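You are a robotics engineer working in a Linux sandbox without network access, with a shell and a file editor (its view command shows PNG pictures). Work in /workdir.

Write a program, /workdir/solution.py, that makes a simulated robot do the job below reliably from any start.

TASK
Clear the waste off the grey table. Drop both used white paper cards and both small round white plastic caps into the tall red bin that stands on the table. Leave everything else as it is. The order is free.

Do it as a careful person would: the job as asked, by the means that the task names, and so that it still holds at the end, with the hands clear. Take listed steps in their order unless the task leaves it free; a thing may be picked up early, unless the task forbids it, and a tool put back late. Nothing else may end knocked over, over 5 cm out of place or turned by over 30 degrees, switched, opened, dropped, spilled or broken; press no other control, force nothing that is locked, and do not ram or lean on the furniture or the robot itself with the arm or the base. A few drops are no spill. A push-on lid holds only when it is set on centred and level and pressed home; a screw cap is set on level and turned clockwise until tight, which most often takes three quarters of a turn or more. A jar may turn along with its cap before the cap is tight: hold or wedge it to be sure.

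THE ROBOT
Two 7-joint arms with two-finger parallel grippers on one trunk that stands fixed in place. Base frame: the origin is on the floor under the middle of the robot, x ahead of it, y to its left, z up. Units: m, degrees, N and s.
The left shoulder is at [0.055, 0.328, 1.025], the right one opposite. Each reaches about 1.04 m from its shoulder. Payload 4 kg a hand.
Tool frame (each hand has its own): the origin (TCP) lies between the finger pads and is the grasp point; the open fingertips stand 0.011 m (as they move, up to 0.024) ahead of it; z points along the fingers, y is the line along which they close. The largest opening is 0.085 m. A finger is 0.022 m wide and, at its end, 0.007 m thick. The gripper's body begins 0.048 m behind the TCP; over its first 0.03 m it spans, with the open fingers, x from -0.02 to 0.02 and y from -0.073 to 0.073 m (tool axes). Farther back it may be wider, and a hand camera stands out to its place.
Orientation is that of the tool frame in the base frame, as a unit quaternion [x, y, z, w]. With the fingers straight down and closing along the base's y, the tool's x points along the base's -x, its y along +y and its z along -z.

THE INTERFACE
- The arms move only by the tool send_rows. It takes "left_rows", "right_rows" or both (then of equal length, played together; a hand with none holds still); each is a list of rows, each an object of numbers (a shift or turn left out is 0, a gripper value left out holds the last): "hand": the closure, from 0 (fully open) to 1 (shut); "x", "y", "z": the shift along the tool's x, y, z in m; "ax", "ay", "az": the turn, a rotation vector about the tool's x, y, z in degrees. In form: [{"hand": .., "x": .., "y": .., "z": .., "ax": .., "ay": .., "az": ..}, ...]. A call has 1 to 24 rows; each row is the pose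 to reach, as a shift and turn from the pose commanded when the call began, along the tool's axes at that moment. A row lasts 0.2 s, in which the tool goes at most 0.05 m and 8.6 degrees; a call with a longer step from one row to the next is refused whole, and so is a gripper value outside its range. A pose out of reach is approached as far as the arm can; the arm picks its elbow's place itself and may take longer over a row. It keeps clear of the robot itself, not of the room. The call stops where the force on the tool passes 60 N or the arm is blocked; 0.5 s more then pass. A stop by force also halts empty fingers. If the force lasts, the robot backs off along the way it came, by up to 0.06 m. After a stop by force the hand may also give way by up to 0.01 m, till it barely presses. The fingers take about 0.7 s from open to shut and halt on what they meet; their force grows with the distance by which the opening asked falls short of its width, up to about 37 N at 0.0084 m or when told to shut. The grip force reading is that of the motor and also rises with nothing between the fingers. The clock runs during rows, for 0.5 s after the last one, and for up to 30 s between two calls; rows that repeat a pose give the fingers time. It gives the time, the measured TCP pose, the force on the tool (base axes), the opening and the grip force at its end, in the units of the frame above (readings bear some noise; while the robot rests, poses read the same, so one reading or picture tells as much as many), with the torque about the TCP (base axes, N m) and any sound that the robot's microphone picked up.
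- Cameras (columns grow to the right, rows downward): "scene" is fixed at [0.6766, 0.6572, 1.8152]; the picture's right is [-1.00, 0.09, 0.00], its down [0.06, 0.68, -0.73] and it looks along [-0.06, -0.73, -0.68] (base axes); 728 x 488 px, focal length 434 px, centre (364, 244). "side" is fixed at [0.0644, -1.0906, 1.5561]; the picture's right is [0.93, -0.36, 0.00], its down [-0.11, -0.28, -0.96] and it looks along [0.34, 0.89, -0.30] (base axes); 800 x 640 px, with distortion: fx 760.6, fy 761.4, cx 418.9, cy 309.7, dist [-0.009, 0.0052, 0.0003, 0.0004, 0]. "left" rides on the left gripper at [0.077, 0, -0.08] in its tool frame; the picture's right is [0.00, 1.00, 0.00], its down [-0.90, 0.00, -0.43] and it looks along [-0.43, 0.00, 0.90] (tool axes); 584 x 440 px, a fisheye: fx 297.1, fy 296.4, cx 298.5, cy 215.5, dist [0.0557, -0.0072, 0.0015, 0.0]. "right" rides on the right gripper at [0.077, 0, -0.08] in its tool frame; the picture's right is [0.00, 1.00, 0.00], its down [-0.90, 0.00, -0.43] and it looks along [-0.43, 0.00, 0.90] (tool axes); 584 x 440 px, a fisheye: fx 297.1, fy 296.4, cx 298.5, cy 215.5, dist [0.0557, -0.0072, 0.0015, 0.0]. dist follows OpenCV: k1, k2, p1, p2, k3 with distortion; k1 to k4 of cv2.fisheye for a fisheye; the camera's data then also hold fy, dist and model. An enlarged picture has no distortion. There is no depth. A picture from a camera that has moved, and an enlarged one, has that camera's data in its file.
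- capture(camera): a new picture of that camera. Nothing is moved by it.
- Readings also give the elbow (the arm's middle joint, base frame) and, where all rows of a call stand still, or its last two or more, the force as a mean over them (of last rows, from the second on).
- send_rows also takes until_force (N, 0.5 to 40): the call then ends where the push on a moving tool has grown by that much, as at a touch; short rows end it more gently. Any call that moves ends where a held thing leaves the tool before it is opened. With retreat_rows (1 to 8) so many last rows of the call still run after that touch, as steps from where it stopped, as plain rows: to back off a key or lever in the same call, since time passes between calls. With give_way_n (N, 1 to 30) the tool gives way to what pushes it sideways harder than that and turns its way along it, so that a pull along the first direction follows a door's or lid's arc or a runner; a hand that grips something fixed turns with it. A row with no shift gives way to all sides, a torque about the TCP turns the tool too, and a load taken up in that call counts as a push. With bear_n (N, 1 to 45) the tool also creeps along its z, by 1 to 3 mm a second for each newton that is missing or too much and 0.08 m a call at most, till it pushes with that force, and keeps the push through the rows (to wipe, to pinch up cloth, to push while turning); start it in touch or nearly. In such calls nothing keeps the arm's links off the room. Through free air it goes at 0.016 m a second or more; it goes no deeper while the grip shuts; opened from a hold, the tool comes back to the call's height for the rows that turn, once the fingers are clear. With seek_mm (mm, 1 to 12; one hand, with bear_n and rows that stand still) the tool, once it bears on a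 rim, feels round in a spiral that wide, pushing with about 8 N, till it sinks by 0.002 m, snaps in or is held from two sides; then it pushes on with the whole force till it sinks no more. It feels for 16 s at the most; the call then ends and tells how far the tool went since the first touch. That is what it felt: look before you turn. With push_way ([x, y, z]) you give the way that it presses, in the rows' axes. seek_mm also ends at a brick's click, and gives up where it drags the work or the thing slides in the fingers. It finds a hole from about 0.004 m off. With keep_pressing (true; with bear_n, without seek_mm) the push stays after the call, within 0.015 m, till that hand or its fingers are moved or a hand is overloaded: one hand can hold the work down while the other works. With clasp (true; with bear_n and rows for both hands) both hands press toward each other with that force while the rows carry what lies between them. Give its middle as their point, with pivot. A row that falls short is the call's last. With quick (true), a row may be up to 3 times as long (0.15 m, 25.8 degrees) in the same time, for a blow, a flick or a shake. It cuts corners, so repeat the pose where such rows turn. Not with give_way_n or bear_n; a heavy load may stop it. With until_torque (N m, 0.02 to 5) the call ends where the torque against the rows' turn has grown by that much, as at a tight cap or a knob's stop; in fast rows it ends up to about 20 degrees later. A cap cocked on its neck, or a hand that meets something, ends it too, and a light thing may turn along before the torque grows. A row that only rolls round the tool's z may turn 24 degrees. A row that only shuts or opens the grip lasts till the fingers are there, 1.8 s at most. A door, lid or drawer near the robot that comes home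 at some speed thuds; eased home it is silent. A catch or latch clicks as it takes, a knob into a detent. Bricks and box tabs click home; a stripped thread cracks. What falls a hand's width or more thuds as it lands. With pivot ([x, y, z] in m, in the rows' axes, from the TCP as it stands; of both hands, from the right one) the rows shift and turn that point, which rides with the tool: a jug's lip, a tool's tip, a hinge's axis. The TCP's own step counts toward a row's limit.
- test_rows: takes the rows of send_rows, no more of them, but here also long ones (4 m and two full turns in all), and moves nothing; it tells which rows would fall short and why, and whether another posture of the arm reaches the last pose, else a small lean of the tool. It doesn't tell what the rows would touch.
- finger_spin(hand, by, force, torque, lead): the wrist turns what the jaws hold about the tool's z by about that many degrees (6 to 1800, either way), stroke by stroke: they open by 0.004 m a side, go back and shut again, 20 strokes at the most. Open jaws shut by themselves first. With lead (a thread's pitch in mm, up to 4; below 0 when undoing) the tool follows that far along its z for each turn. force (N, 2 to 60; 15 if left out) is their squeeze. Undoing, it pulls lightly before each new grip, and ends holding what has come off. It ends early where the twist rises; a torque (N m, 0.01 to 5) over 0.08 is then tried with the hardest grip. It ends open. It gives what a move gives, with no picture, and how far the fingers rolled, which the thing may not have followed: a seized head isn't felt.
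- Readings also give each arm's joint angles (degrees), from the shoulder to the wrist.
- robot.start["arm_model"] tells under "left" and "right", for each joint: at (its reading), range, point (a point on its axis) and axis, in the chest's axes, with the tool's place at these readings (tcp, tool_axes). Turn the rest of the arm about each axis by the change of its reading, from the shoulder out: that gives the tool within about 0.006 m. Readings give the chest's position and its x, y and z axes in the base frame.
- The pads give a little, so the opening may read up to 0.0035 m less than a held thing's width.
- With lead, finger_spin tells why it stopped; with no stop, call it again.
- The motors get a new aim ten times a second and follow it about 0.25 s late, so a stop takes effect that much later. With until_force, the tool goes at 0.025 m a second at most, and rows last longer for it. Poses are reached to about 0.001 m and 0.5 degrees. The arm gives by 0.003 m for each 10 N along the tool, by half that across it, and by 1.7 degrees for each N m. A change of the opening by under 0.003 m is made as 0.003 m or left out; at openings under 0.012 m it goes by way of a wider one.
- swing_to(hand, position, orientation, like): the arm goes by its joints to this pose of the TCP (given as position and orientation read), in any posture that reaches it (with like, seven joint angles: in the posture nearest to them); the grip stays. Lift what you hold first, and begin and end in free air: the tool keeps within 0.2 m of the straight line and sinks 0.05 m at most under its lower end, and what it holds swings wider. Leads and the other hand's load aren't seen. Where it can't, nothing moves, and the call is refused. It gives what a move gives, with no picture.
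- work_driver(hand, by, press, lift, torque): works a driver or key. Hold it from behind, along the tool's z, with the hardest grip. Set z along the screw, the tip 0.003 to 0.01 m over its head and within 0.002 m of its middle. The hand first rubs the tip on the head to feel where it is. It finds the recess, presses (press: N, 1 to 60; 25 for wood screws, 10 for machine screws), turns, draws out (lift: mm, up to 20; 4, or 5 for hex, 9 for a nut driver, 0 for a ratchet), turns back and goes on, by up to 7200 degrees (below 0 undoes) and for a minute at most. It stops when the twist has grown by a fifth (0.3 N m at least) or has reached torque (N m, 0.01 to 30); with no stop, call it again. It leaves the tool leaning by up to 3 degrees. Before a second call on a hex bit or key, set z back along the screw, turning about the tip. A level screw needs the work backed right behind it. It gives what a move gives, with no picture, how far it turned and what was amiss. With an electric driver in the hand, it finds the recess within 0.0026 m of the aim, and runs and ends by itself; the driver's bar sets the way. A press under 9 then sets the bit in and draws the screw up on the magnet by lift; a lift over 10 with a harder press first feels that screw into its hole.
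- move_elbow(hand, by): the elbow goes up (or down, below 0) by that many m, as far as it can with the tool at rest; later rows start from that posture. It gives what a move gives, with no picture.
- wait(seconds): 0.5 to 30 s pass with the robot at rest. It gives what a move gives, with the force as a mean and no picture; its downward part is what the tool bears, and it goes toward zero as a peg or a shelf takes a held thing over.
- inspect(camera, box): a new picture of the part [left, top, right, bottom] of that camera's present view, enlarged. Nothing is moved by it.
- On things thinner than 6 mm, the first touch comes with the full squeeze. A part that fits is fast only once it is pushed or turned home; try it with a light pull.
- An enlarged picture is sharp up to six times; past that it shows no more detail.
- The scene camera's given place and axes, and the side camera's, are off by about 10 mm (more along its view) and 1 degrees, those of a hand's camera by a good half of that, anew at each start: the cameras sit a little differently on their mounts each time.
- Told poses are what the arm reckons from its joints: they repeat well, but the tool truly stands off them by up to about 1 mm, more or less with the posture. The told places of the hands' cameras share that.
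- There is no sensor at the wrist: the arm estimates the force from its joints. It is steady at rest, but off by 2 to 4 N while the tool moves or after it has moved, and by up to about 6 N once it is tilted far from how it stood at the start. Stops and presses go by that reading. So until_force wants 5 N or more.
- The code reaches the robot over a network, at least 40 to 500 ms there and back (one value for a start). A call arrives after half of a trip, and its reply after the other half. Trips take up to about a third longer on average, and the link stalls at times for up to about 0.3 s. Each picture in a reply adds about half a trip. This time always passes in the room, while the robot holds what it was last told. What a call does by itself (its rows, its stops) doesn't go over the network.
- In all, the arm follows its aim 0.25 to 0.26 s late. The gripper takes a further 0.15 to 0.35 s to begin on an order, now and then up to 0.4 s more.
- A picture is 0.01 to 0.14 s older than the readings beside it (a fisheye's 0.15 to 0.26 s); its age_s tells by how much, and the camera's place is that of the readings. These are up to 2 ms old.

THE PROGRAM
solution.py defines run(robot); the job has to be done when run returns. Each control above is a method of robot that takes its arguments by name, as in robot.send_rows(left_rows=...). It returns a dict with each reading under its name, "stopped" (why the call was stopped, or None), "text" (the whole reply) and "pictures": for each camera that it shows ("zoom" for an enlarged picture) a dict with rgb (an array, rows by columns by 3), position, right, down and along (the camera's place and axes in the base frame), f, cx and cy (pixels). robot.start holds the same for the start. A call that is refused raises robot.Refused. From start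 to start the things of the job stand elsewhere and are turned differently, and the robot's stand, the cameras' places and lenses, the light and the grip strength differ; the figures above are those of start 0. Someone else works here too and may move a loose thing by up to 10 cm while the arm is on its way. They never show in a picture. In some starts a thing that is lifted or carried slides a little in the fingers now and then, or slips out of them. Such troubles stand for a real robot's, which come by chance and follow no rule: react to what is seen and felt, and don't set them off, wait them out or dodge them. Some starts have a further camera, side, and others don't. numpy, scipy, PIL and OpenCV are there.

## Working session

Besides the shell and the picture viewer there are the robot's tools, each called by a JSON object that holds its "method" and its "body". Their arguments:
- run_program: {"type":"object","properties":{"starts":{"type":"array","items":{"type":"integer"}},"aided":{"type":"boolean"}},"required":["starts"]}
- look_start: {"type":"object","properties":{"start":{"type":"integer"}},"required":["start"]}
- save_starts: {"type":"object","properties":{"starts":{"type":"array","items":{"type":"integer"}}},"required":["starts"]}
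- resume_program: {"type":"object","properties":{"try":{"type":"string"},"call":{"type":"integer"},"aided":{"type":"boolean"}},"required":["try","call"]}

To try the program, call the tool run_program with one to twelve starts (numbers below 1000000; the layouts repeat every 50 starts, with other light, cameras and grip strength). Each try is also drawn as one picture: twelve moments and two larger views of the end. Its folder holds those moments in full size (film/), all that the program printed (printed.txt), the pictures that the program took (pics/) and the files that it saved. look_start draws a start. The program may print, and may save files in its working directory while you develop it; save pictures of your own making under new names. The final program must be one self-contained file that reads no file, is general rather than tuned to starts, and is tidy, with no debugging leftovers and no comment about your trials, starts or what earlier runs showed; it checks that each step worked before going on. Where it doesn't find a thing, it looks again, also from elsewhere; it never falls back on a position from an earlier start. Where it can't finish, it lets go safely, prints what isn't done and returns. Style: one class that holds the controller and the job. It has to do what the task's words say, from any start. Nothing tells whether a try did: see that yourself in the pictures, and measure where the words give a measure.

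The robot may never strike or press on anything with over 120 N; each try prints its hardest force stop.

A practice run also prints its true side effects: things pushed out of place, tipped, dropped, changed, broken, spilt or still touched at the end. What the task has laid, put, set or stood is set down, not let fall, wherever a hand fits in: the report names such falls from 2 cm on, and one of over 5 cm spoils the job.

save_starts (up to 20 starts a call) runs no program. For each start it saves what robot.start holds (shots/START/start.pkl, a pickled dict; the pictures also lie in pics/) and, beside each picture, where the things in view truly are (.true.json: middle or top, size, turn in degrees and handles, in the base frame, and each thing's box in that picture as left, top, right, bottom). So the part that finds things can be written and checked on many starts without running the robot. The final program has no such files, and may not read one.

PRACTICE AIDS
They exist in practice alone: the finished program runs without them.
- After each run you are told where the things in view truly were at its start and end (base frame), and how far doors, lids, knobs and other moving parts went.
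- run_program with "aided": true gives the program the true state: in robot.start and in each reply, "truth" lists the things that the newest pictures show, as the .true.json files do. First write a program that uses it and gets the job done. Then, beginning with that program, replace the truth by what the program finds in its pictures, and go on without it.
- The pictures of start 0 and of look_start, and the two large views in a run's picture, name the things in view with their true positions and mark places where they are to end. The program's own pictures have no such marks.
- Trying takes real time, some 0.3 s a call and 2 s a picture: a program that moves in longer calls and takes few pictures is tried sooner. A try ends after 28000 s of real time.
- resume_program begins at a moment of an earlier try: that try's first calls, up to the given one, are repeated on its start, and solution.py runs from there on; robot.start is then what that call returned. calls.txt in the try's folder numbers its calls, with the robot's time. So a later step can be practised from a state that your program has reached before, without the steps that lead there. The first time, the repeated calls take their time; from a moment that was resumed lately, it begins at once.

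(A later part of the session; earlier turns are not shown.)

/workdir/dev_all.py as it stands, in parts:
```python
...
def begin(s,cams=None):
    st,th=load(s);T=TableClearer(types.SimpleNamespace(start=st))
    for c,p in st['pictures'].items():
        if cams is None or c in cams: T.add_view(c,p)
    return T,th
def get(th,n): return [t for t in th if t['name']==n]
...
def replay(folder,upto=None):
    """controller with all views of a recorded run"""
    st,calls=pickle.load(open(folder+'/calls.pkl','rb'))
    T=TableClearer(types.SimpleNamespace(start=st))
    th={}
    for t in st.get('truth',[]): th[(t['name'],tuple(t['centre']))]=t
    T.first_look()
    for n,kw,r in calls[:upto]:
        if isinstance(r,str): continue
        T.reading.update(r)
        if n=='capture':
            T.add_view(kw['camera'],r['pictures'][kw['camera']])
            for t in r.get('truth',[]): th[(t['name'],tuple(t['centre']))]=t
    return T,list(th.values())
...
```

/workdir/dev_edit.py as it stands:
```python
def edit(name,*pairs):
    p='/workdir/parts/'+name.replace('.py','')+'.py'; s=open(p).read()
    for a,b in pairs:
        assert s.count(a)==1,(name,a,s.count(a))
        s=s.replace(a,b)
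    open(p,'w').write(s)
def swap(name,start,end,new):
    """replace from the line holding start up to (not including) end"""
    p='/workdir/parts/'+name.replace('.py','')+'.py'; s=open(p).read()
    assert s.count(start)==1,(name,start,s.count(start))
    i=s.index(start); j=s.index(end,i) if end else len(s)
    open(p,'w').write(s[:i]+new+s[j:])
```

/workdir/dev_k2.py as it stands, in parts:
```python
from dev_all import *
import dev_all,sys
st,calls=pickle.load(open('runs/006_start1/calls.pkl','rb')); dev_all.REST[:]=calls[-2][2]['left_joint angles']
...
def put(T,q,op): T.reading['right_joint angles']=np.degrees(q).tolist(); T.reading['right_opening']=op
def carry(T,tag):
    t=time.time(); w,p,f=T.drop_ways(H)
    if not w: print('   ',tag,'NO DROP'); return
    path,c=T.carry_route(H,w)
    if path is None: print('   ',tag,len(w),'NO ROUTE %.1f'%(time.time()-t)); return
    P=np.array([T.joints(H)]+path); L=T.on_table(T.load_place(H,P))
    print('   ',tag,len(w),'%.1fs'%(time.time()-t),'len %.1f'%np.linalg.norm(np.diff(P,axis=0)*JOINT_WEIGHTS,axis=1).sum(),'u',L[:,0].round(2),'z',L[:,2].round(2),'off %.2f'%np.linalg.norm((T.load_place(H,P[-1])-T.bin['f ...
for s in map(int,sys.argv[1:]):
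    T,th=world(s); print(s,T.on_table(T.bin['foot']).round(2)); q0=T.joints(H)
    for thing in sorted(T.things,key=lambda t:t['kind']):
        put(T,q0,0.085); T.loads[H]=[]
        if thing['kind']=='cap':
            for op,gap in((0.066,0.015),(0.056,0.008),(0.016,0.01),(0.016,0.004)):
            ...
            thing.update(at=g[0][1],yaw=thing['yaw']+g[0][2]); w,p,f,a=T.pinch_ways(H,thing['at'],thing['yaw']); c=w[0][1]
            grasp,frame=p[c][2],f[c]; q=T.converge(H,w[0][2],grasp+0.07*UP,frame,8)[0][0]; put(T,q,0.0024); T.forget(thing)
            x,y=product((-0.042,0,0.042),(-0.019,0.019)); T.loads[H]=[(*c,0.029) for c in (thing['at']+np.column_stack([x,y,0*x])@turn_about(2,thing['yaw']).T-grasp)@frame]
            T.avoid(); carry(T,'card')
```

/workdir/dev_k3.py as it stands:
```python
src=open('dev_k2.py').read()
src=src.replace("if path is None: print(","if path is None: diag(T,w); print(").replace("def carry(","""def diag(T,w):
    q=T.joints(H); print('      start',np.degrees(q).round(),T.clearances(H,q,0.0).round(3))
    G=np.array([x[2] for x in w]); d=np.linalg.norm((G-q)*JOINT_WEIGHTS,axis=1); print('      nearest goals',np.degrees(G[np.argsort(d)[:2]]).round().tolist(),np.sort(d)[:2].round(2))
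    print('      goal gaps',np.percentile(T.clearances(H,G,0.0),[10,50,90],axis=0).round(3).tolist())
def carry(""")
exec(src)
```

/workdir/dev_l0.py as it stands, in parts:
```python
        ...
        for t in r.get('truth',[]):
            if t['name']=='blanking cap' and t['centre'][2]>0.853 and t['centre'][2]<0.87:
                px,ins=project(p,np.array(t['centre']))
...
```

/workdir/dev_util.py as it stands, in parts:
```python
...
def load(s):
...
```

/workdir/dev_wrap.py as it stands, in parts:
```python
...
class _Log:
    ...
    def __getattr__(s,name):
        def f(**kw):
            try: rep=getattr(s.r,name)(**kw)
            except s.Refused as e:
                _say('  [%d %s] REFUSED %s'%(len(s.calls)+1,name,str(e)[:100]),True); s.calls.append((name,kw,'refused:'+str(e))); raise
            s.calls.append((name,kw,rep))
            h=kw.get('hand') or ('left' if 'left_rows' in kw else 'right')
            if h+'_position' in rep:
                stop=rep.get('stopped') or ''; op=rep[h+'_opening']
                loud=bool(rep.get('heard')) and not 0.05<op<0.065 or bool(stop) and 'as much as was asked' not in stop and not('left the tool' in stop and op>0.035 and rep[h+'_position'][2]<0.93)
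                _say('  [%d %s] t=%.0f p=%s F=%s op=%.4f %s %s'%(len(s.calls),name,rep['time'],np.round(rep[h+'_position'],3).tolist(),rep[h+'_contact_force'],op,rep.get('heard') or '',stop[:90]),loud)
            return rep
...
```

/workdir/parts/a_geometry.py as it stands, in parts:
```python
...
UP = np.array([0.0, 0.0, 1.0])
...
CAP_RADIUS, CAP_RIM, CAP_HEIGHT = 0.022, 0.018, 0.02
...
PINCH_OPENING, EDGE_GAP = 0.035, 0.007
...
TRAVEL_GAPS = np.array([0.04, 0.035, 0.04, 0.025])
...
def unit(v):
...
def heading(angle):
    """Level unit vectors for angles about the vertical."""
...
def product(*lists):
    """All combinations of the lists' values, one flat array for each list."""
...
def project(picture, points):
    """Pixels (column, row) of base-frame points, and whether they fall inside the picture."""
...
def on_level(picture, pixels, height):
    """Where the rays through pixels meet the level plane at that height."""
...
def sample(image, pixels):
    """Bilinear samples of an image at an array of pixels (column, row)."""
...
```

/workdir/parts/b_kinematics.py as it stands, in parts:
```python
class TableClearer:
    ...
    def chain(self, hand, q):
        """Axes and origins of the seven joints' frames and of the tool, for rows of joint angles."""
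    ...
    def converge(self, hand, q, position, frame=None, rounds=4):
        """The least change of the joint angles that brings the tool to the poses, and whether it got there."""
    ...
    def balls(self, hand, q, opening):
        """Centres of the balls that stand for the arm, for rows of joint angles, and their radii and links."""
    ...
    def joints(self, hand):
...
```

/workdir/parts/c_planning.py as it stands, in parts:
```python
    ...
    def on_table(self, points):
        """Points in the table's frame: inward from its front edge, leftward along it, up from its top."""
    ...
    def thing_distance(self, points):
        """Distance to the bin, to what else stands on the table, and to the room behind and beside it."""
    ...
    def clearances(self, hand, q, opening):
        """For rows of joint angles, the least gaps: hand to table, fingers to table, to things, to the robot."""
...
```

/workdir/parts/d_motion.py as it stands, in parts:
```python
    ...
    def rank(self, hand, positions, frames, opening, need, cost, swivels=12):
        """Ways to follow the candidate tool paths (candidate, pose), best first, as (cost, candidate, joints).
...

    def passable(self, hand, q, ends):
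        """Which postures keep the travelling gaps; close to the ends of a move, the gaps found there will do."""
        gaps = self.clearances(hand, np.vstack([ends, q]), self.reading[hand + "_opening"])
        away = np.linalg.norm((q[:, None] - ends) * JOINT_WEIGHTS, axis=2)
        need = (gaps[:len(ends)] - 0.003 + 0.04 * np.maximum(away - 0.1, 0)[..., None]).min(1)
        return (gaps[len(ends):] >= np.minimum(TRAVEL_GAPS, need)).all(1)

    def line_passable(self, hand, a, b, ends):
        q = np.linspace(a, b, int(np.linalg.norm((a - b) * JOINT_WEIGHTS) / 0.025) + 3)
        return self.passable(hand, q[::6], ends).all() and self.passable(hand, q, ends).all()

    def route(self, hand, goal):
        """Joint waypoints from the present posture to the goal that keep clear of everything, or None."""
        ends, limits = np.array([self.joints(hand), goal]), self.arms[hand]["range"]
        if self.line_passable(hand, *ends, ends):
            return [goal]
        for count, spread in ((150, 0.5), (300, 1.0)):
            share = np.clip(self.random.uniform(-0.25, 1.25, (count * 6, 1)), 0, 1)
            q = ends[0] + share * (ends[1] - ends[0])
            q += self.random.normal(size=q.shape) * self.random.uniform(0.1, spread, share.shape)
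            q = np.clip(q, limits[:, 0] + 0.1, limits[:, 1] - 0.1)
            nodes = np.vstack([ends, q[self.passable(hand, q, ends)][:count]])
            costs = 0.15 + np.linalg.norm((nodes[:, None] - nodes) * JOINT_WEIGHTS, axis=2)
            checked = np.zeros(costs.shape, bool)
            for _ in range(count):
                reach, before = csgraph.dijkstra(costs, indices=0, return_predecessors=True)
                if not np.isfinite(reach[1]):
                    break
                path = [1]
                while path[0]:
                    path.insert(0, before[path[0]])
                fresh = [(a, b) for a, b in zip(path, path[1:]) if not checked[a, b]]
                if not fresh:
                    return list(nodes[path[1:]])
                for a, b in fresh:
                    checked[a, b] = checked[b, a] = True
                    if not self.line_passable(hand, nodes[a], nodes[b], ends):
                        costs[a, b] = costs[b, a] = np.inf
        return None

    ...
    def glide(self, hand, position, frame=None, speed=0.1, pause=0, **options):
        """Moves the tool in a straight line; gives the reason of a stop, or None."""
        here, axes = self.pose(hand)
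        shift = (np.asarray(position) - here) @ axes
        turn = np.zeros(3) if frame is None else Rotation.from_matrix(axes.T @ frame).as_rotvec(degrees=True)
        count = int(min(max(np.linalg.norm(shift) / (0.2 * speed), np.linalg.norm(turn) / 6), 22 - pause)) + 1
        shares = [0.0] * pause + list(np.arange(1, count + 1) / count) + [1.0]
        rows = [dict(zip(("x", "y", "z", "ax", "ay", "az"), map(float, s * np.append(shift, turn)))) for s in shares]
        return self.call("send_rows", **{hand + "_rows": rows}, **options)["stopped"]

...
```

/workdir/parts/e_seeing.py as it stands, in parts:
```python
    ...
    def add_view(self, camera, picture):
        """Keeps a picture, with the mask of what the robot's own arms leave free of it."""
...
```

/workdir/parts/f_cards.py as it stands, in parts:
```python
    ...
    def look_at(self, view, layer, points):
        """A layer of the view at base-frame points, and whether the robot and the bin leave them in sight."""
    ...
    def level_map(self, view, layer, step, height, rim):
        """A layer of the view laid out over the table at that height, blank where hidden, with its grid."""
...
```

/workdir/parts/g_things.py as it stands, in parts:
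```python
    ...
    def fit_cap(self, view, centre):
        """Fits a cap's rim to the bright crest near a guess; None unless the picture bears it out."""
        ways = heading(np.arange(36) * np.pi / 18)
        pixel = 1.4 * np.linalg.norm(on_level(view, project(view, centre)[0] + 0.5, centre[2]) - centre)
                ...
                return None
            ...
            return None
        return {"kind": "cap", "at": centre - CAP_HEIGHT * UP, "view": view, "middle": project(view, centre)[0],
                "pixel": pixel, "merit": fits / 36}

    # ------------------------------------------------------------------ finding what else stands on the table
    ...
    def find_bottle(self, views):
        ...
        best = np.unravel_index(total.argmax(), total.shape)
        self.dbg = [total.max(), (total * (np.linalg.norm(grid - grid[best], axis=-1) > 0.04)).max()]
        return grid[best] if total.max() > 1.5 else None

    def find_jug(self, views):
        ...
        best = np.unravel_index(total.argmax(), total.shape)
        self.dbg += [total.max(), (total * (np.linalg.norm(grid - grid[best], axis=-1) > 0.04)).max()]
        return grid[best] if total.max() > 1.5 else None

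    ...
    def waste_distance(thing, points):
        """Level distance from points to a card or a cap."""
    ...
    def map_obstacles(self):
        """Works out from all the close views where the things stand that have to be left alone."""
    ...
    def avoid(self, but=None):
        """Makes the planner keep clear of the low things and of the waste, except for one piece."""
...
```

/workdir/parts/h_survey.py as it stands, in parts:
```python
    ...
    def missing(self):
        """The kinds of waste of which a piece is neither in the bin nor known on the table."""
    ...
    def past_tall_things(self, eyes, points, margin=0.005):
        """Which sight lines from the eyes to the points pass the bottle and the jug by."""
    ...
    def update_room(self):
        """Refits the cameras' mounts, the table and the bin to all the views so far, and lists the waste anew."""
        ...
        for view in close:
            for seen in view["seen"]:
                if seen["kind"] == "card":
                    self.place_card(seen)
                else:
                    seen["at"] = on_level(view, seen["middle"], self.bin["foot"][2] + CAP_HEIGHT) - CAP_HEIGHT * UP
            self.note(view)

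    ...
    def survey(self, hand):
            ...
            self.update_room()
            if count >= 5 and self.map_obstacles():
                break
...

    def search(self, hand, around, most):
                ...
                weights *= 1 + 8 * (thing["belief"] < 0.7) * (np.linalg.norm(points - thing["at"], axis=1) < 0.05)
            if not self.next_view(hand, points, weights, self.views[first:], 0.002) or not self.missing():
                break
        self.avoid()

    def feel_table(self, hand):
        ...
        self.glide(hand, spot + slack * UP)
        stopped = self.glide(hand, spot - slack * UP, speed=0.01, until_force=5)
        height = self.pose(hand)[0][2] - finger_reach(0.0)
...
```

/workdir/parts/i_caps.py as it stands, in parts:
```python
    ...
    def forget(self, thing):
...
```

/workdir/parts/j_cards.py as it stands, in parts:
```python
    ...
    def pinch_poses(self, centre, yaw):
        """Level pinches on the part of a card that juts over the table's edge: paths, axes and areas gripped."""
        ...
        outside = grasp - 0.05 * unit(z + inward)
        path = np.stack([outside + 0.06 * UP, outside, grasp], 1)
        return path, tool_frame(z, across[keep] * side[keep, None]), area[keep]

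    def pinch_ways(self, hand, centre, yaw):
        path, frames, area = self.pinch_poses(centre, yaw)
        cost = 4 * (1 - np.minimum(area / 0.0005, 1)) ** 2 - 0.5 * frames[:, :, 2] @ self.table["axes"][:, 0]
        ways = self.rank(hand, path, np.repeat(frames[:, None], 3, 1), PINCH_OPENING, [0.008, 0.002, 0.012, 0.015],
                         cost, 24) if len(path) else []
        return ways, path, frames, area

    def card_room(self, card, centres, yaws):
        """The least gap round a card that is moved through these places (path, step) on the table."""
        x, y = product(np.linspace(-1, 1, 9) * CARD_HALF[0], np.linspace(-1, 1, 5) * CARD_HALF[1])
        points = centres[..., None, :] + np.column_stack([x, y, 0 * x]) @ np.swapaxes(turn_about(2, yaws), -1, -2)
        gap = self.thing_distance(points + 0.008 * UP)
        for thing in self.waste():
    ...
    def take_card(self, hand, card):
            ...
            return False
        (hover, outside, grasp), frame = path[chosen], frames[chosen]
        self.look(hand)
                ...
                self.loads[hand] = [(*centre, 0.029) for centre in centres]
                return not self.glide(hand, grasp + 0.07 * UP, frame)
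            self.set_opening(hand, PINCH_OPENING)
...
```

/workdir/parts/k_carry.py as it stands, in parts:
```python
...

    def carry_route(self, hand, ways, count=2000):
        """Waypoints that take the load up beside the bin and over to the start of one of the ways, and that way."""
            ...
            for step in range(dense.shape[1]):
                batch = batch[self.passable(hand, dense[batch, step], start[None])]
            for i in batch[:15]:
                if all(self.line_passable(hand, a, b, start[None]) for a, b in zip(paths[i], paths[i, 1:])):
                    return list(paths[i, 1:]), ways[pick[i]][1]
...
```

View /workdir/viz/a.png

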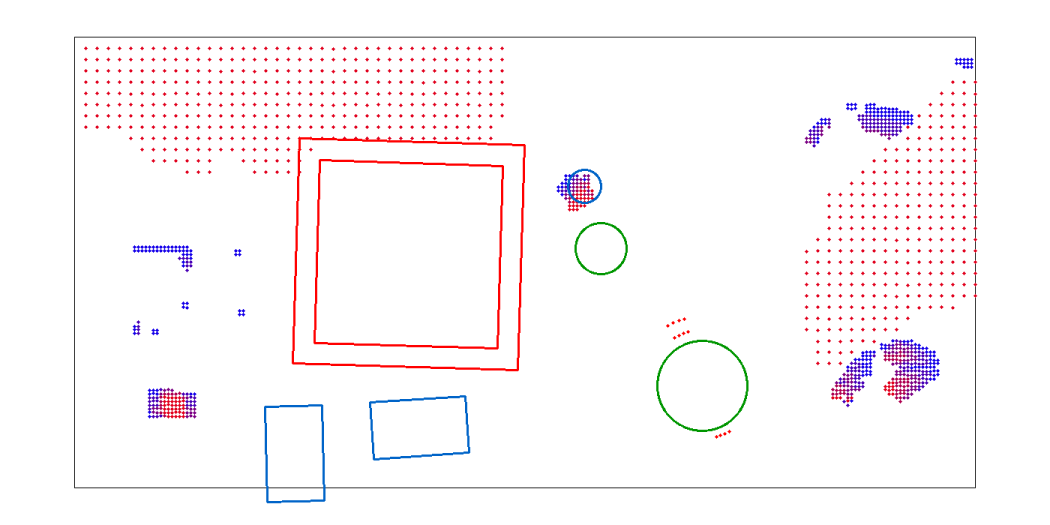

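```bash
cd /workdir && python - <<'E'
from dev_edit import *
edit('g_things',('''            for seen in view["seen"]:
                other &= self.waste_distance(seen, grid[0]) > 0.012''','''            for seen in (seen for seen in view["seen"] if seen["merit"] > 0.35):
                other &= self.waste_distance(seen, grid[0]) > 0.012'''),
('''        self.dbg = [total.max(), (total * (np.linalg.norm(grid - grid[best], axis=-1) > 0.04)).max()]
''',''),('''        self.dbg += [total.max(), (total * (np.linalg.norm(grid - grid[best], axis=-1) > 0.04)).max()]
''',''))
edit('h_survey',("if count >= 5 and self.map_obstacles():","if count >= 5 and not self.missing() and self.map_obstacles():"),
('''self.views[first:], 0.002) or not self.missing():
                break
        self.avoid()
''','''self.views[first:], 0.002) or not self.missing():
                break
        self.map_obstacles()
'''))
edit('j_cards',("path = np.stack([outside + 0.06 * UP, outside, grasp], 1)","path = np.stack([outside + 0.06 * UP, outside, grasp, grasp + 0.07 * UP], 1)"),
("np.repeat(frames[:, None], 3, 1), PINCH_OPENING","np.repeat(frames[:, None], 4, 1), PINCH_OPENING"),
("(hover, outside, grasp), frame =","(hover, outside, grasp, lifted), frame ="),("self.glide(hand, grasp + 0.07 * UP, frame)","self.glide(hand, lifted, frame)"))
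E
python - <<'E'
s=open('/workdir/dev_k2.py').read()
s=s.replace("q=T.converge(H,w[0][2],grasp+0.07*UP,frame,8)[0][0]; put(T,q,0.0024)","q=w[0][2]\n            for k in (1,2,3): q=T.converge(H,q,p[c][k],frame,4)[0][0]\n            put(T,q,0.0024)")
s=s.replace("if path is None: print('   ',tag,len(w),'NO ROUTE %.1f'%(time.time()-t)); return","""if path is None:
        tag+=' NO ROUTE'
        for _,c,g in w[:3]+w[3:100:12]:
            path=T.route(H,g)
            if path: break
        else: print('   ',tag,'AT ALL'); return""")
s=s.replace("if thing['kind']=='cap':","if thing['kind']=='cap' and 'nocap' in os.environ: T.forget(thing)\n        elif thing['kind']=='cap':").replace("import dev_all,sys","import dev_all,sys,os")
open('/workdir/dev_k2.py','w').write(s)
E
export nocap=1; (python dev_k2.py $(seq 0 14) > /tmp/k3a.txt 2>&1 &  python dev_k2.py $(seq 15 29) > /tmp/k3b.txt 2>&1; wait); cat /tmp/k3a.txt /tmp/k3b.txt | awk '/^[0-9]/{s=$1} /NO |no |Error/{print s,$0}' | cut -c1-200;  cat /tmp/k3?.txt | grep risk | awk '{print $NF}' | sort -n | tr '\n' ' '
```

```text
0     card NO ROUTE AT ALL
0     card NO ROUTE AT ALL
19     card NO ROUTE AT ALL
20    card no goal
24     card NO ROUTE AT ALL
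0.0 0.0 0.0 0.1 0.1 0.1 0.1 0.1 0.1 0.1 0.1 0.1 0.1 0.1 0.1 0.1 0.1 0.1 0.1 0.2 0.2 0.2 0.2 0.2 0.2 0.2 0.2 0.3 0.3 0.3 0.4 0.4 0.4 0.4 0.4 0.4 0.4 0.5 0.5 0.5 0.5 0.6 0.6 0.6 0.7 0.7 0.8 0.8 0.9 1.4 1.5 1.9 2.2 2.5 4.4 
```

```bash
cd /workdir && cat > dev_k4.py <<'E'
src=open('dev_k2.py').read()
src=src.replace("tag+=' NO ROUTE'","tag+=' NO ROUTE'; diag(T,w)").replace("def carry(","""def diag(T,w):
    q=T.joints(H); print('      start',np.degrees(q).round(),T.clearances(H,q,0.0).round(3))
    p,f=[x[0,7] for x in T.chain(H,q)[::-1]]; print('      z',f[:,2].round(2),'x',f[:,0].round(2))
    for k in range(5):
        q=T.converge(H,q,p+0.05*(k+1)*UP,f)[0]; c,r,l=T.balls(H,q,0.0); d=T.thing_distance(c[0])-r; i=d.argmin()
        print('       ',np.degrees(q[0]).round(),T.clearances(H,q,0.0).round(3),l[i],c[0,i].round(2),r[i])
def carry(""")
exec(src)
E
nocap=1 python dev_k4.py 0 19 24 2>&1 | cut -c1-170 | grep -B7 "NO ROUTE"
```

```text
      start [ -56.  -90. -109.   91.   32.   33.  -36.] [[0.043 0.063 0.028 0.025]]
      z [ 0.99  0.1  -0.  ] x [-0.1   0.99  0.  ]
        [ -55.  -85. -106.   93.   34.   32.  -33.] [[0.093 0.109 0.042 0.009]] 7 [0.46 0.23 0.96] 0.029
        [ -55.  -79. -104.   94.   36.   32.  -29.] [[0.143 0.157 0.154 0.006]] 7 [0.47 0.19 1.01] 0.029
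        [ -54.  -73. -103.   93.   38.   32.  -25.] [[ 0.189  0.206  0.15  -0.001]] 7 [0.47 0.19 1.06] 0.029
        [ -54.  -68. -101.   92.   40.   34.  -20.] [[ 0.233  0.255  0.145 -0.007]] 7 [0.47 0.19 1.11] 0.029
        [ -54.  -62. -100.   90.   41.   36.  -15.] [[ 0.279  0.305  0.14  -0.006]] 7 [0.47 0.19 1.16] 0.029
    card NO ROUTE AT ALL
      start [-104.  -65.  165.  100.   84.  106.  -76.] [[0.043 0.063 0.131 0.053]]
      z [ 0.95 -0.31 -0.  ] x [0.31 0.95 0.  ]
        [-105.  -58.  164.  102.   84.  107.  -71.] [[0.093 0.109 0.127 0.039]] 7 [0.46 0.09 0.96] 0.029
        [-105.  -52.  163.  102.   84.  107.  -66.] [[0.143 0.157 0.122 0.03 ]] 7 [0.46 0.09 1.01] 0.029
        [-106.  -46.  162.  102.   84.  108.  -59.] [[0.188 0.206 0.118 0.023]] 7 [0.46 0.09 1.06] 0.029
        [-106.  -40.  162.  101.   85.  109.  -52.] [[0.232 0.255 0.114 0.014]] 7 [0.46 0.09 1.11] 0.029
        [-107.  -35.  161.   98.   86.  109.  -44.] [[0.278 0.305 0.11  0.011]] 7 [0.46 0.09 1.16] 0.029
    card NO ROUTE AT ALL
--
      start [-108.  -64.  165.  104.   74.  107.  -82.] [[0.043 0.063 0.027 0.079]]
      z [ 0.87 -0.5  -0.  ] x [0.5  0.87 0.  ]
        [-109.  -58.  164.  106.   74.  108.  -77.] [[0.093 0.109 0.023 0.072]] 7 [0.45 0.02 0.96] 0.029
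        [-109.  -51.  163.  107.   74.  110.  -72.] [[0.143 0.157 0.02  0.064]] 7 [0.45 0.02 1.01] 0.029
        [-110.  -45.  162.  107.   75.  112.  -65.] [[0.184 0.206 0.017 0.055]] 7 [0.45 0.02 1.06] 0.029
        [-111.  -39.  161.  105.   77.  113.  -58.] [[0.229 0.255 0.013 0.044]] 7 [0.45 0.02 1.11] 0.029
        [-111.  -33.  160.  103.   79.  115.  -49.] [[0.275 0.305 0.01  0.036]] 7 [0.45 0.02 1.16] 0.029
    card NO ROUTE AT ALL
--
      start [ -54.  -90. -109.   95.   34.   30.  -40.] [[0.043 0.063 0.112 0.02 ]]
      z [ 0.99  0.1  -0.  ] x [-0.1   0.99  0.  ]
        [ -54.  -84. -106.   97.   36.   30.  -36.] [[0.093 0.109 0.109 0.019]] 7 [0.45 0.13 0.96] 0.029
        [ -53.  -79. -104.   98.   39.   30.  -32.] [[0.142 0.157 0.105 0.017]] 7 [0.45 0.13 1.01] 0.029
        [ -53.  -73. -102.   97.   41.   30.  -28.] [[0.188 0.206 0.102 0.013]] 7 [0.45 0.13 1.06] 0.029
        [ -53.  -67. -101.   96.   42.   32.  -23.] [[0.233 0.255 0.099 0.007]] 7 [0.45 0.13 1.11] 0.029
        [ -52.  -61. -100.   94.   44.   35.  -18.] [[0.279 0.305 0.095 0.   ]] 7 [0.45 0.13 1.16] 0.029
    card NO ROUTE AT ALL
```

```bash
cd /workdir && python - <<'E'
from dev_edit import *
edit('d_motion',("def passable(self, hand, q, ends):","def passable(self, hand, q, ends, care):"),
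('''"""Which postures keep the travelling gaps; close to the ends of a move, the gaps found there will do."""''','''"""Which postures keep that share of the travelling gaps; near a move's ends, the gaps found there will do."""'''),
("np.minimum(TRAVEL_GAPS, need)","np.minimum(care * TRAVEL_GAPS, need)"),
("def line_passable(self, hand, a, b, ends):","def line_passable(self, hand, a, b, ends, care):"),
("self.passable(hand, q[::6], ends).all() and self.passable(hand, q, ends).all()","self.passable(hand, q[::6], ends, care).all() and self.passable(hand, q, ends, care).all()"),
("self.line_passable(hand, *ends, ends)","self.line_passable(hand, *ends, ends, 1.0)"),
("for count, spread in ((150, 0.5), (300, 1.0)):","for count, spread, care in ((150, 0.5, 1.0), (300, 1.0, 0.6)):"),
("q[self.passable(hand, q, ends)]","q[self.passable(hand, q, ends, care)]"),
("nodes[b], ends):","nodes[b], ends, care):"))
edit('k_carry',("def carry_route(self, hand, ways, count=2000):","def carry_route(self, hand, ways, care, count=2000):"),
("dense[batch, step], start[None])","dense[batch, step], start[None], care)"),
("a, b, start[None])","a, b, start[None], care)"))
edit('j_cards',("        path = np.stack([outside + 0.06 * UP, outside, grasp, grasp + 0.07 * UP], 1)\n","        path = np.stack([outside + 0.06 * UP, outside] + [grasp + rise * UP for rise in (0, 0.07, 0.16, 0.25)], 1)\n"),
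("(hover, outside, grasp, lifted), frame = path[chosen], frames[chosen]","(hover, outside, grasp, lifted), frame = path[chosen, :4], frames[chosen]"))
swap('j_cards','    def pinch_ways','    def card_room','''    def pinch_ways(self, hand, centre, yaw):
        """Ranked ways to pinch a card; those count most from which the arm can rise straight up."""
        path, frames, area = self.pinch_poses(centre, yaw)
        cost = 4 * (1 - np.minimum(area / 0.0005, 1)) ** 2 - 0.3 * frames[:, :, 2] @ self.table["axes"][:, 0]
        ways = []
        for poses, extra in ((6, 0.0), (4, 2.0)):
            if len(path) and len(ways) < 4:
                ways += self.rank(hand, path[:, :poses], np.repeat(frames[:, None], poses, 1), PINCH_OPENING,
                                  [0.008, 0.002, 0.012, 0.015], cost + extra, 24)
        return ways, path, frames, area

''')
s=open('/workdir/dev_k2.py').read()
s=s.replace("path,c=T.carry_route(H,w)\n","path,c=T.carry_route(H,w,1.0)\n    if path is None: tag+=' TIGHT'; path,c=T.carry_route(H,w,0.6)\n")
s=s.replace("T.avoid(); carry(T,'card')","T.avoid(); carry(T,'card a=%.0f'%(a[c]*1e6))").replace("sorted(T.things,key=lambda t:t['kind'])","sorted(T.things,key=lambda t:(t['kind'],T.on_table(t['at'])[0]))")
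open('/workdir/dev_k2.py','w').write(s)
E
export nocap=1; time (python dev_k2.py $(seq 0 14) > /tmp/k3a.txt 2>&1 &  python dev_k2.py $(seq 15 29) > /tmp/k3b.txt 2>&1; wait); cat /tmp/k3a.txt /tmp/k3b.txt | awk '/^[0-9]/{s=$1} /NO |no |TIGHT|Error/{print s,$0}' | cut -c1-200;  cat /tmp/k3?.txt | grep risk | awk '{print $NF}' | sort -n | tr '\n' ' '; cat /tmp/k3?.txt | grep -o "a=[0-9]*" | sort | uniq -c | tr '\n' ' '
```

```text
0.0 0.0 0.0 0.0 0.0 0.0 0.1 0.1 0.1 0.1 0.1 0.1 0.1 0.1 0.1 0.1 0.1 0.1 0.1 0.1 0.2 0.2 0.2 0.2 0.2 0.2 0.2 0.2 0.2 0.3 0.3 0.4 0.4 0.4 0.4 0.4 0.4 0.4 0.4 0.4 0.5 0.5 0.5 0.5 0.5 0.6 0.7 0.7 0.7 0.8 0.8 0.8 0.9 1.0 1.1 1.6 2.5 2.6 3.1 4.2       1 a=520       1 a=544       1 a=548       1 a=552       6 a=556       6 a=560       3 a=564       5 a=568       5 a=572       6 a=576       4 a=580       1 a=584       2 a=588       1 a=592       2 a=596       1 a=600       1 a=604       1 a=608       1 a=612      11 a=616 
real	0m41.854s
user	1m18.352s
sys	0m3.136s
```

```bash
cd /workdir && python - <<'E'
from dev_edit import *
edit('g_things',('''        return {"kind": "cap", "at": centre - CAP_HEIGHT * UP, "view": view, "middle": project(view, centre)[0],
                "pixel": pixel, "merit": fits / 36}
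''','''        return {"kind": "cap", "at": centre - CAP_HEIGHT * UP, "axis": UP, "view": view, "pixel": pixel,
                "middle": (project(view, centre)[0], CAP_HEIGHT), "merit": fits / 36}

    def find_toppled_caps(self, view):
        """The caps in a view that lie on their side or upside down: outlines are tried wherever edges crowd."""
        view["slope"] = np.dstack([cv2.Sobel(view["white"], cv2.CV_32F, 1 - d, d, scale=0.125) for d in (0, 1)])
        view["steep"] = np.clip(np.linalg.norm(view["slope"], axis=-1) / 0.03 - 1, 0, 1)
        steep, grid = self.level_map(view, "steep", 0.002, CAP_RADIUS, 0.0)
        crowd = cv2.GaussianBlur(np.nan_to_num(steep), (0, 0), 7)
        peaks = (crowd == ndimage.maximum_filter(crowd, 13)) & (crowd > 0.06) & np.isfinite(steep)
        places = grid[peaks][np.argsort(-crowd[peaks])]
        places = places[self.past_tall_things(view["position"], places, -0.005)]
        return [cap for cap in (self.fit_toppled_cap(view, place) for place in places[:25]) if cap]

    def cap_match(self, view, middles, axes, slack):
        """The share of each cap's visible border that lies within slack (m) of an edge that runs the same way."""
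        toward = view["position"] - middles
        across = unit(np.cross(axes, toward))[:, None]
        angle = np.radians(np.append(np.arange(0, 360, 15), np.arange(-75, 76, 15)))[:, None]
        end = np.sign((toward * axes).sum(1))[:, None, None] * np.where(np.arange(len(angle)) < 24, 1, -1)[:, None]
        axes = axes[:, None]
        radial = np.cos(angle) * np.cross(across, axes) + np.sin(angle) * across
        points = middles[:, None] + end * axes * CAP_HEIGHT / 2 + np.where(end > 0, CAP_RIM, CAP_RADIUS) * radial
        pixels = project(view, points)[0]
        tangent = unit(project(view, points + 1e-4 * np.cross(axes, radial))[0] - pixels)
        normal = tangent[..., ::-1] * [1, -1]
        reach, best = max(slack * view["f"] / np.linalg.norm(toward[0]), 0.8), 0
        for step in (-reach, 0, reach):
            slope = sample(view["slope"], pixels + step * normal)
            best = np.maximum(best, np.abs((slope * normal).sum(-1)) - 1.5 * np.abs((slope * tangent).sum(-1)))
        clear = sample(view["free"], pixels) > 0
        return (clear * np.clip(best / 0.012 - 0.7, 0, 1)).sum(1) / np.maximum(clear.sum(1), 28)

    def fit_toppled_cap(self, view, place):
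        """The toppled cap near a place (at half a lying cap's height), or None unless the picture bears one out."""
        def posed(x, y, yaw, lying):
            height = np.where(lying, 0.02, CAP_HEIGHT / 2)
            middles = place + np.column_stack([x, y, 0 * x]) - view["position"]
            middles *= ((self.table["origin"][2] + height - view["position"][2]) / middles[:, 2])[:, None]
            return view["position"] + middles, unit(lying[:, None] * heading(yaw) - 0.16 * UP)

        x, y, yaw = product(*[np.linspace(-0.012, 0.012, 7)] * 2, np.radians(np.arange(-20, 360, 20)))
        tried = np.column_stack([x, y, yaw, yaw >= 0])
        for slack in (0.002, 0.001, 0.0005):
            middles, axes = posed(*tried.T)
            match = self.cap_match(view, middles, axes, slack)
            if match.max() < 0.55:
                return None
            best = np.argsort(-match)[:6]
            tried = np.repeat(tried[best], 50, 0) + self.random.normal(size=(300, 4)) * slack * [0.8, 0.8, 60, 0]
        middle, axis, match = middles[best[0]], axes[best[0]], match[best[0]]
        ways = heading(np.arange(24) * np.pi / 12)
        inside, around = (self.look_at(view, "log", middle + np.multiply.outer(radii, ways))[0].reshape(-1, 3)
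                          for radii in ((0.005, 0.01, 0.015), (0.036, 0.044)))
        shine = np.percentile(inside, 85, axis=0) - np.median(around, 0)
        self.dbg.append((middle, axis, match, shine))
        if match < 0.72 or shine.mean() < 0.08 or np.ptp(shine) > 0.35:
            return None
        height = middle[2] - self.table["origin"][2]
        return {"kind": "cap", "at": middle - height * UP, "axis": axis, "view": view,
                "pixel": np.linalg.norm(middle - view["position"]) / view["f"],
                "middle": (project(view, middle)[0], height), "merit": np.interp(match, (0.72, 0.88), (0.25, 0.6))}
'''))
edit('h_survey',('''                    seen["at"] = on_level(view, seen["middle"], self.bin["foot"][2] + CAP_HEIGHT) - CAP_HEIGHT * UP
''','''                    pixel, height = seen["middle"]
                    seen["at"] = on_level(view, pixel, self.bin["foot"][2] + height) - height * UP
'''))
E
cat > dev_l1.py <<'E'
from dev_all import *
import sys
f=sys.argv[1]
st,calls=pickle.load(open(f+'/calls.pkl','rb'))
n=[i for i,c in enumerate(calls) if c[0]=='capture']
first=[i for i,c in enumerate(calls) if c[0]=='send_rows' and 'until_force' in c[1]][0]
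T,_=replay(f,first); T.update_room(); T.update_room(); T.map_obstacles(); T.surveyed=True
for i in n:
    r=calls[i][2]; cam=calls[i][1]['camera']
    for c in calls[:i+1]:
        if not isinstance(c[2],str): T.reading.update(c[2])
    if cam=='scene': continue
    v=T.add_view(cam,r['pictures'][cam]); T.dbg=[]; t=time.time(); caps=T.find_toppled_caps(v); t=time.time()-t
    tr=[x for x in r.get('truth',[]) if x['name']=='blanking cap' and x['centre'][2]<0.9 and T.look_at(v,'white',np.array(x['centre']))[1]]
    out=[]
    for m,a,mt,sh in T.dbg:
        near=[x for x in tr if np.linalg.norm(m-x['centre'])<0.02]
        if near: out.append('T%d(e%.0fmm m%.2f az%.1f sh%.2f/%.2f)'%(near[0].get('tilt',0),1e3*np.linalg.norm((m-near[0]['centre'])[:2]),mt,a[2],sh.mean(),np.ptp(sh)))
        elif mt>0.64: out.append('F%s(m%.2f sh%.2f/%.2f)'%(T.on_table(m)[:2].round(2).tolist(),mt,sh.mean(),np.ptp(sh)))
    if out or tr: print(i+1,'%.1fs'%t,[(x.get('tilt',0),round(float(np.linalg.norm(v['position']-x['centre'])),2)) for x in tr],' '.join(out))
E
python dev_l1.py runs/007_start3 2>&1 | cut -c1-230
```

```text
6 0.5s [(0, 0.42)] F[0.25, -0.83](m0.78 sh0.11/0.04) F[0.44, -0.75](m0.74 sh-0.36/0.22) F[0.1, 0.25](m0.86 sh-0.17/0.05) F[0.14, -0.68](m0.86 sh0.48/0.10) F[0.45, -0.72](m0.69 sh-0.16/0.04) F[0.21, 0.24](m0.70 sh0.10/0.36) F[0.45,
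10 0.5s [(0, 0.48), (0, 0.49)] F[0.11, 0.28](m0.91 sh-0.86/0.24) F[0.1, 0.29](m0.91 sh-0.49/0.17) F[0.12, -0.71](m0.81 sh-0.62/0.11) F[0.16, -0.68](m0.80 sh0.44/0.09) F[0.28, 0.41](m0.86 sh-0.01/0.00) F[0.15, -0.63](m0.84 sh-0.34/
13 0.4s [] F[0.11, 0.26](m0.91 sh-0.72/0.22) F[0.28, 0.26](m0.76 sh0.10/0.60) F[0.22, 0.26](m0.73 sh0.04/0.56) F[0.22, 0.4](m0.91 sh-0.21/0.08) F[0.21, 0.29](m0.79 sh-0.08/0.71) F[0.1, 0.12](m1.00 sh0.05/0.02) F[0.1, -0.03](m0.98 
18 0.2s [(0, 0.48), (0, 0.44)] T0(e1mm m0.98 az-1.0 sh0.05/0.08) T0(e7mm m1.00 az-1.0 sh0.11/0.08) F[-0.01, -0.21](m0.83 sh-0.89/0.22) F[0.17, -0.42](m0.74 sh0.21/0.09) F[0.29, -0.17](m0.74 sh0.37/0.86) F[0.37, -0.18](m0.77 sh0.19
22 0.3s [(0, 0.42), (0, 0.44)] F[0.47, -0.72](m0.71 sh-0.35/0.28) F[0.48, -0.67](m0.64 sh-0.06/0.01) F[0.39, -0.82](m1.00 sh-0.24/0.19) F[0.37, -0.81](m0.93 sh-0.03/0.12) F[0.5, -0.25](m0.68 sh-0.46/0.78) F[0.18, -0.66](m0.84 sh0.
26 0.3s [(0, 0.55), (0, 0.57)] T0(e3mm m1.00 az-1.0 sh0.09/0.13) T0(e1mm m0.97 az-1.0 sh0.01/0.08) F[0.11, 0.26](m0.86 sh-0.75/0.23) F[0.28, 0.26](m0.78 sh0.13/0.51) F[0.23, 0.25](m0.86 sh0.09/0.58) F[0.18, -0.44](m0.77 sh0.06/0.0
38 0.1s [(0, 0.2), (0, 0.19)] T0(e5mm m0.79 az-1.0 sh-0.05/0.09) F[0.11, -0.07](m0.94 sh0.06/0.03) T0(e1mm m0.89 az-1.0 sh0.03/0.05) F[0.04, -0.53](m0.69 sh0.12/0.04) F[0.07, -0.45](m0.69 sh0.07/0.03) F[0.18, -0.45](m0.83 sh0.01/0
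41 0.1s [(0, 0.16), (0, 0.14)] T0(e6mm m0.80 az-1.0 sh-0.16/0.04) F[0.11, -0.09](m0.86 sh0.04/0.02) T0(e3mm m0.79 az-1.0 sh0.01/0.05) F[0.08, -0.41](m0.69 sh0.01/0.00) F[-0.01, -0.27](m0.69 sh-0.73/0.20)
47 0.1s [(98, 0.2), (0, 0.19)] F[-0.01, -0.19](m0.75 sh-1.36/0.25) T98(e4mm m1.00 az-0.2 sh0.21/0.12) F[0.11, -0.07](m0.94 sh0.10/0.03) F[0.11, -0.09](m0.91 sh0.05/0.04) F[0.04, -0.52](m0.71 sh0.02/0.06) T0(e0mm m0.91 az-1.0 sh0.0
52 0.1s [(0, 0.2)] F[0.11, -0.09](m0.64 sh0.05/0.01) F[0.35, -0.17](m0.67 sh0.01/0.04) F[0.27, -0.16](m0.65 sh0.00/0.07) T0(e7mm m0.83 az-1.0 sh0.16/0.10) F[0.0, -0.34](m0.74 sh-0.48/0.09) F[0.03, -0.42](m0.77 sh0.25/0.07) F[0.11,
55 0.1s [(0, 0.16)] F[-0.01, -0.36](m0.66 sh0.21/0.17) F[0.3, -0.16](m0.66 sh-0.01/0.09) T0(e5mm m0.84 az-1.0 sh0.23/0.12) F[0.34, -0.26](m0.70 sh0.57/0.24) F[0.11, -0.4](m0.74 sh-0.05/0.03)
61 0.1s [(99, 0.19)] F[0.12, -0.09](m0.70 sh0.20/0.02) F[0.08, -0.26](m0.75 sh-0.62/0.09) F[-0.0, -0.33](m0.64 sh-0.45/0.09) F[0.03, -0.42](m0.75 sh0.24/0.06) F[0.09, -0.41](m0.73 sh-0.04/0.03) F[-0.0, -0.21](m0.64 sh-0.24/0.08) T
68 0.1s [(98, 0.24), (99, 0.3)] F[0.22, 0.26](m0.71 sh0.42/0.28) T99(e3mm m1.00 az-0.2 sh-0.65/0.07) F[0.22, -0.05](m0.66 sh-0.11/0.03) T98(e13mm m0.65 az-0.2 sh0.36/0.17)
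80 0.0s [(98, 0.29), (99, 0.4)] 
84 0.0s [(98, 0.24), (99, 0.35)] 
101 0.1s [] F[0.12, 0.26](m0.86 sh-0.86/0.31) F[-0.01, 0.06](m0.80 sh-0.49/0.08) F[-0.01, -0.14](m0.69 sh0.14/0.08) F[0.11, 0.12](m0.81 sh0.55/0.13) F[0.21, 0.2](m0.80 sh-0.00/0.04)
108 0.1s [(98, 0.41)] F[-0.02, 0.08](m0.69 sh0.37/0.14) F[0.05, 0.13](m0.84 sh0.28/0.11)
```

```bash
cd /workdir && python - <<'E'
from dev_edit import *
swap('g_things','    def find_toppled_caps','''        toward = view["position"] - middles''','''    def find_toppled_caps(self, view):
        """The caps in a view that lie on their side or upside down: outlines are tried wherever edges crowd."""
        slope = np.hypot(*(cv2.Sobel(view["white"], cv2.CV_32F, 1 - d, d, scale=0.125) for d in (0, 1)))
        (u, v), along = view["edges"][0].astype(int).T, view["edges"][1]
        distances = []
        for way in heading(np.arange(12) * np.pi / 12)[:, :2]:
            blank, alike = np.ones(slope.shape, np.uint8), (np.abs(along @ way) > 0.94) & (slope[v, u] > 0.012)
            blank[v[alike], u[alike]] = 0
            distances.append(cv2.distanceTransform(blank, cv2.DIST_L2, 3))
        view = dict(view, steep=np.clip(slope / 0.025 - 1, 0, 1), distances=np.vstack(distances))
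        steep, grid = self.level_map(view, "steep", 0.002, CAP_RADIUS, 0.0)
        crowd = cv2.GaussianBlur(np.nan_to_num(steep), (0, 0), 8)
        peaks = (crowd == ndimage.maximum_filter(crowd, 13)) & (crowd > 0.04) & np.isfinite(steep)
        places = grid[peaks][np.argsort(-crowd[peaks])]
        places = places[self.past_tall_things(view["position"], places, -0.005)]
        return [cap for cap in (self.fit_toppled_cap(view, place) for place in places[:25]) if cap]

    def cap_match(self, view, middles, axes, slack, swell=0.0):
        """The share of each cap's visible border that lies within slack (m) of an edge that runs the same way."""
''')
swap('g_things','        points = middles[:, None] + end','    def fit_toppled_cap','''        points = middles[:, None] + end * axes * CAP_HEIGHT / 2 + (np.where(end > 0, CAP_RIM, CAP_RADIUS) + swell) * radial
        pixels = project(view, points)[0]
        along = project(view, points + 1e-4 * np.cross(axes, radial))[0] - pixels
        layer = np.round(np.arctan2(along[..., 1], along[..., 0]) * 12 / np.pi) % 12
        distance = sample(view["distances"], pixels + layer[..., None] * [0, len(view["free"])])
        reach = 1.0 + slack * view["f"] / np.linalg.norm(toward[0])
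        clear = sample(view["free"], pixels) > 0
        return (clear * np.clip(2 - distance / reach * 1.4, 0, 1)).sum(1) / np.maximum(clear.sum(1), 28)

''')
edit('g_things',("for slack in (0.002, 0.001, 0.0005):","for slack in (0.0025, 0.0012, 0.0005):"),("if match.max() < 0.55:","if match.max() < 0.5:"),
("* slack * [0.8, 0.8, 60, 0]","* slack * [0.7, 0.7, 50, 0]"),
("        self.dbg.append((middle, axis, match, shine))","        self.dbg.append((middle, axis, match, shine, self.cap_match(view, middle[None], axis[None], slack, 0.008)[0]))"))
s=open('/workdir/dev_l1.py').read()
s=s.replace("for m,a,mt,sh in","for m,a,mt,sh,o in").replace("'T%d(e%.0fmm m%.2f az%.1f sh%.2f/%.2f)'%(","'T%d(e%.0fmm m%.2f/%.2f az%.1f sh%.2f)'%(").replace("mt,a[2],sh.mean(),np.ptp(sh))","mt,o,a[2],sh.mean())").replace("(m%.2f sh%.2f/%.2f)'%(T.on_table(m)[:2].round(2).tolist(),mt,sh.mean(),np.ptp(sh))","(m%.2f/%.2f sh%.2f d%.2f)'%(T.on_table(m)[:2].round(2).tolist(),mt,o,sh.mean(),T.thing_distance(m[None])[0])").replace("mt>0.64","mt>0.6").replace("if near: out","if near and not near[0].get('tilt'): continue\n        if near: out").replace("if out or tr:","if out or any(x.get('tilt') for x in tr):")
open('/workdir/dev_l1.py','w').write(s)
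E
python dev_l1.py runs/007_start3 2>&1 | cut -c1-260
```

```text
6 0.3s [(0, 0.42)] F[0.11, 0.26](m0.77/0.59 sh-0.73 d0.00) F[0.21, 0.22](m0.69/0.66 sh-0.20 d0.01) F[0.13, -0.81](m0.74/0.43 sh-0.65 d0.00) F[0.11, 0.09](m0.91/0.76 sh0.12 d0.03) F[0.11, -0.06](m0.87/0.55 sh0.05 d0.03) F[0.23, -0.43](m0.63/0.30 sh0.05 d0.01) F
10 0.3s [(0, 0.48), (0, 0.49)] F[0.11, 0.25](m0.67/0.39 sh-0.79 d0.00) F[0.11, 0.12](m0.66/0.38 sh0.64 d0.03) F[0.1, -0.04](m0.75/0.45 sh0.26 d0.03) F[-0.01, -0.05](m0.80/0.75 sh-0.05 d0.05) F[-0.01, -0.22](m0.63/0.61 sh-0.06 d0.06) F[0.25, -0.46](m0.77/0.48 s
13 0.2s [] F[0.1, 0.27](m0.75/0.58 sh-0.27 d0.00) F[0.28, 0.19](m0.70/0.53 sh-0.13 d0.01) F[0.1, 0.09](m0.90/0.86 sh0.15 d0.03) F[0.1, -0.03](m0.96/0.87 sh0.12 d0.03) F[0.27, 0.1](m0.65/0.42 sh0.07 d0.01) F[0.01, -0.04](m0.69/0.56 sh0.01 d0.04) F[0.01, 0.14](m
18 0.2s [(0, 0.48), (0, 0.44)] F[0.59, -0.15](m0.89/0.60 sh0.13 d0.01)
22 0.3s [(0, 0.42), (0, 0.44)] F[0.39, -0.82](m0.77/0.58 sh-0.26 d0.00) F[0.36, -0.8](m0.62/0.37 sh-0.12 d0.00) F[0.09, -0.82](m0.74/0.54 sh-0.41 d0.00) F[0.1, -0.07](m0.85/0.69 sh0.11 d0.03) F[0.1, -0.48](m0.66/0.53 sh0.03 d0.00) F[0.01, -0.65](m0.68/0.58 sh0
26 0.3s [(0, 0.55), (0, 0.57)] F[0.11, 0.26](m0.69/0.42 sh-0.78 d0.00) F[0.28, 0.26](m0.60/0.33 sh0.13 d0.01) F[0.23, 0.26](m0.61/0.37 sh0.10 d0.01) F[0.27, 0.19](m0.73/0.58 sh0.13 d0.00) F[0.19, -0.46](m0.69/0.56 sh0.01 d0.01) F[0.21, 0.29](m0.60/0.46 sh-0.07
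38 0.1s [(0, 0.2), (0, 0.19)] F[0.1, -0.07](m0.78/0.48 sh0.03 d0.03) F[0.04, -0.53](m0.66/0.49 sh0.12 d0.09) F[0.18, -0.44](m0.82/0.73 sh0.07 d0.00)
41 0.1s [(0, 0.16), (0, 0.14)] F[0.11, -0.11](m0.76/0.59 sh0.70 d0.03)
47 0.1s [(98, 0.2), (0, 0.19)] F[-0.01, -0.19](m0.60/0.27 sh-1.37 d0.08) T98(e2mm m0.90/0.07 az-0.2 sh0.22) F[0.11, -0.07](m0.85/0.64 sh0.11 d0.03) F[0.04, -0.53](m0.67/0.48 sh0.13 d0.08) F[0.07, -0.45](m0.66/0.67 sh0.07 d0.02) F[0.18, -0.44](m0.89/0.80 sh0.04
52 0.1s [(0, 0.2)] F[0.02, -0.42](m0.65/0.43 sh0.27 d0.06) F[0.09, -0.41](m0.67/0.57 sh-0.17 d0.00)
55 0.1s [(0, 0.16)] F[0.09, -0.42](m0.65/0.55 sh-0.16 d0.00)
61 0.1s [(99, 0.19)] F[0.02, -0.42](m0.60/0.40 sh0.25 d0.06) F[0.09, -0.41](m0.68/0.58 sh-0.07 d0.00) T99(e2mm m0.93/0.09 az-0.2 sh0.52)
68 0.1s [(98, 0.24), (99, 0.3)] T99(e3mm m0.99/0.05 az-0.2 sh-0.69) T98(e9mm m0.51/0.16 az-0.2 sh0.39)
80 0.0s [(98, 0.29), (99, 0.4)] 
84 0.0s [(98, 0.24), (99, 0.35)] 
101 0.1s [] F[0.12, 0.26](m0.64/0.42 sh-0.87 d0.00) F[-0.02, 0.07](m0.62/0.31 sh-0.35 d0.06) F[0.11, 0.1](m0.67/0.39 sh0.30 d0.03) F[0.21, 0.19](m0.75/0.51 sh-0.12 d0.01)
108 0.1s [(98, 0.41)] F[0.06, 0.11](m0.68/0.51 sh0.30 d0.03)
```

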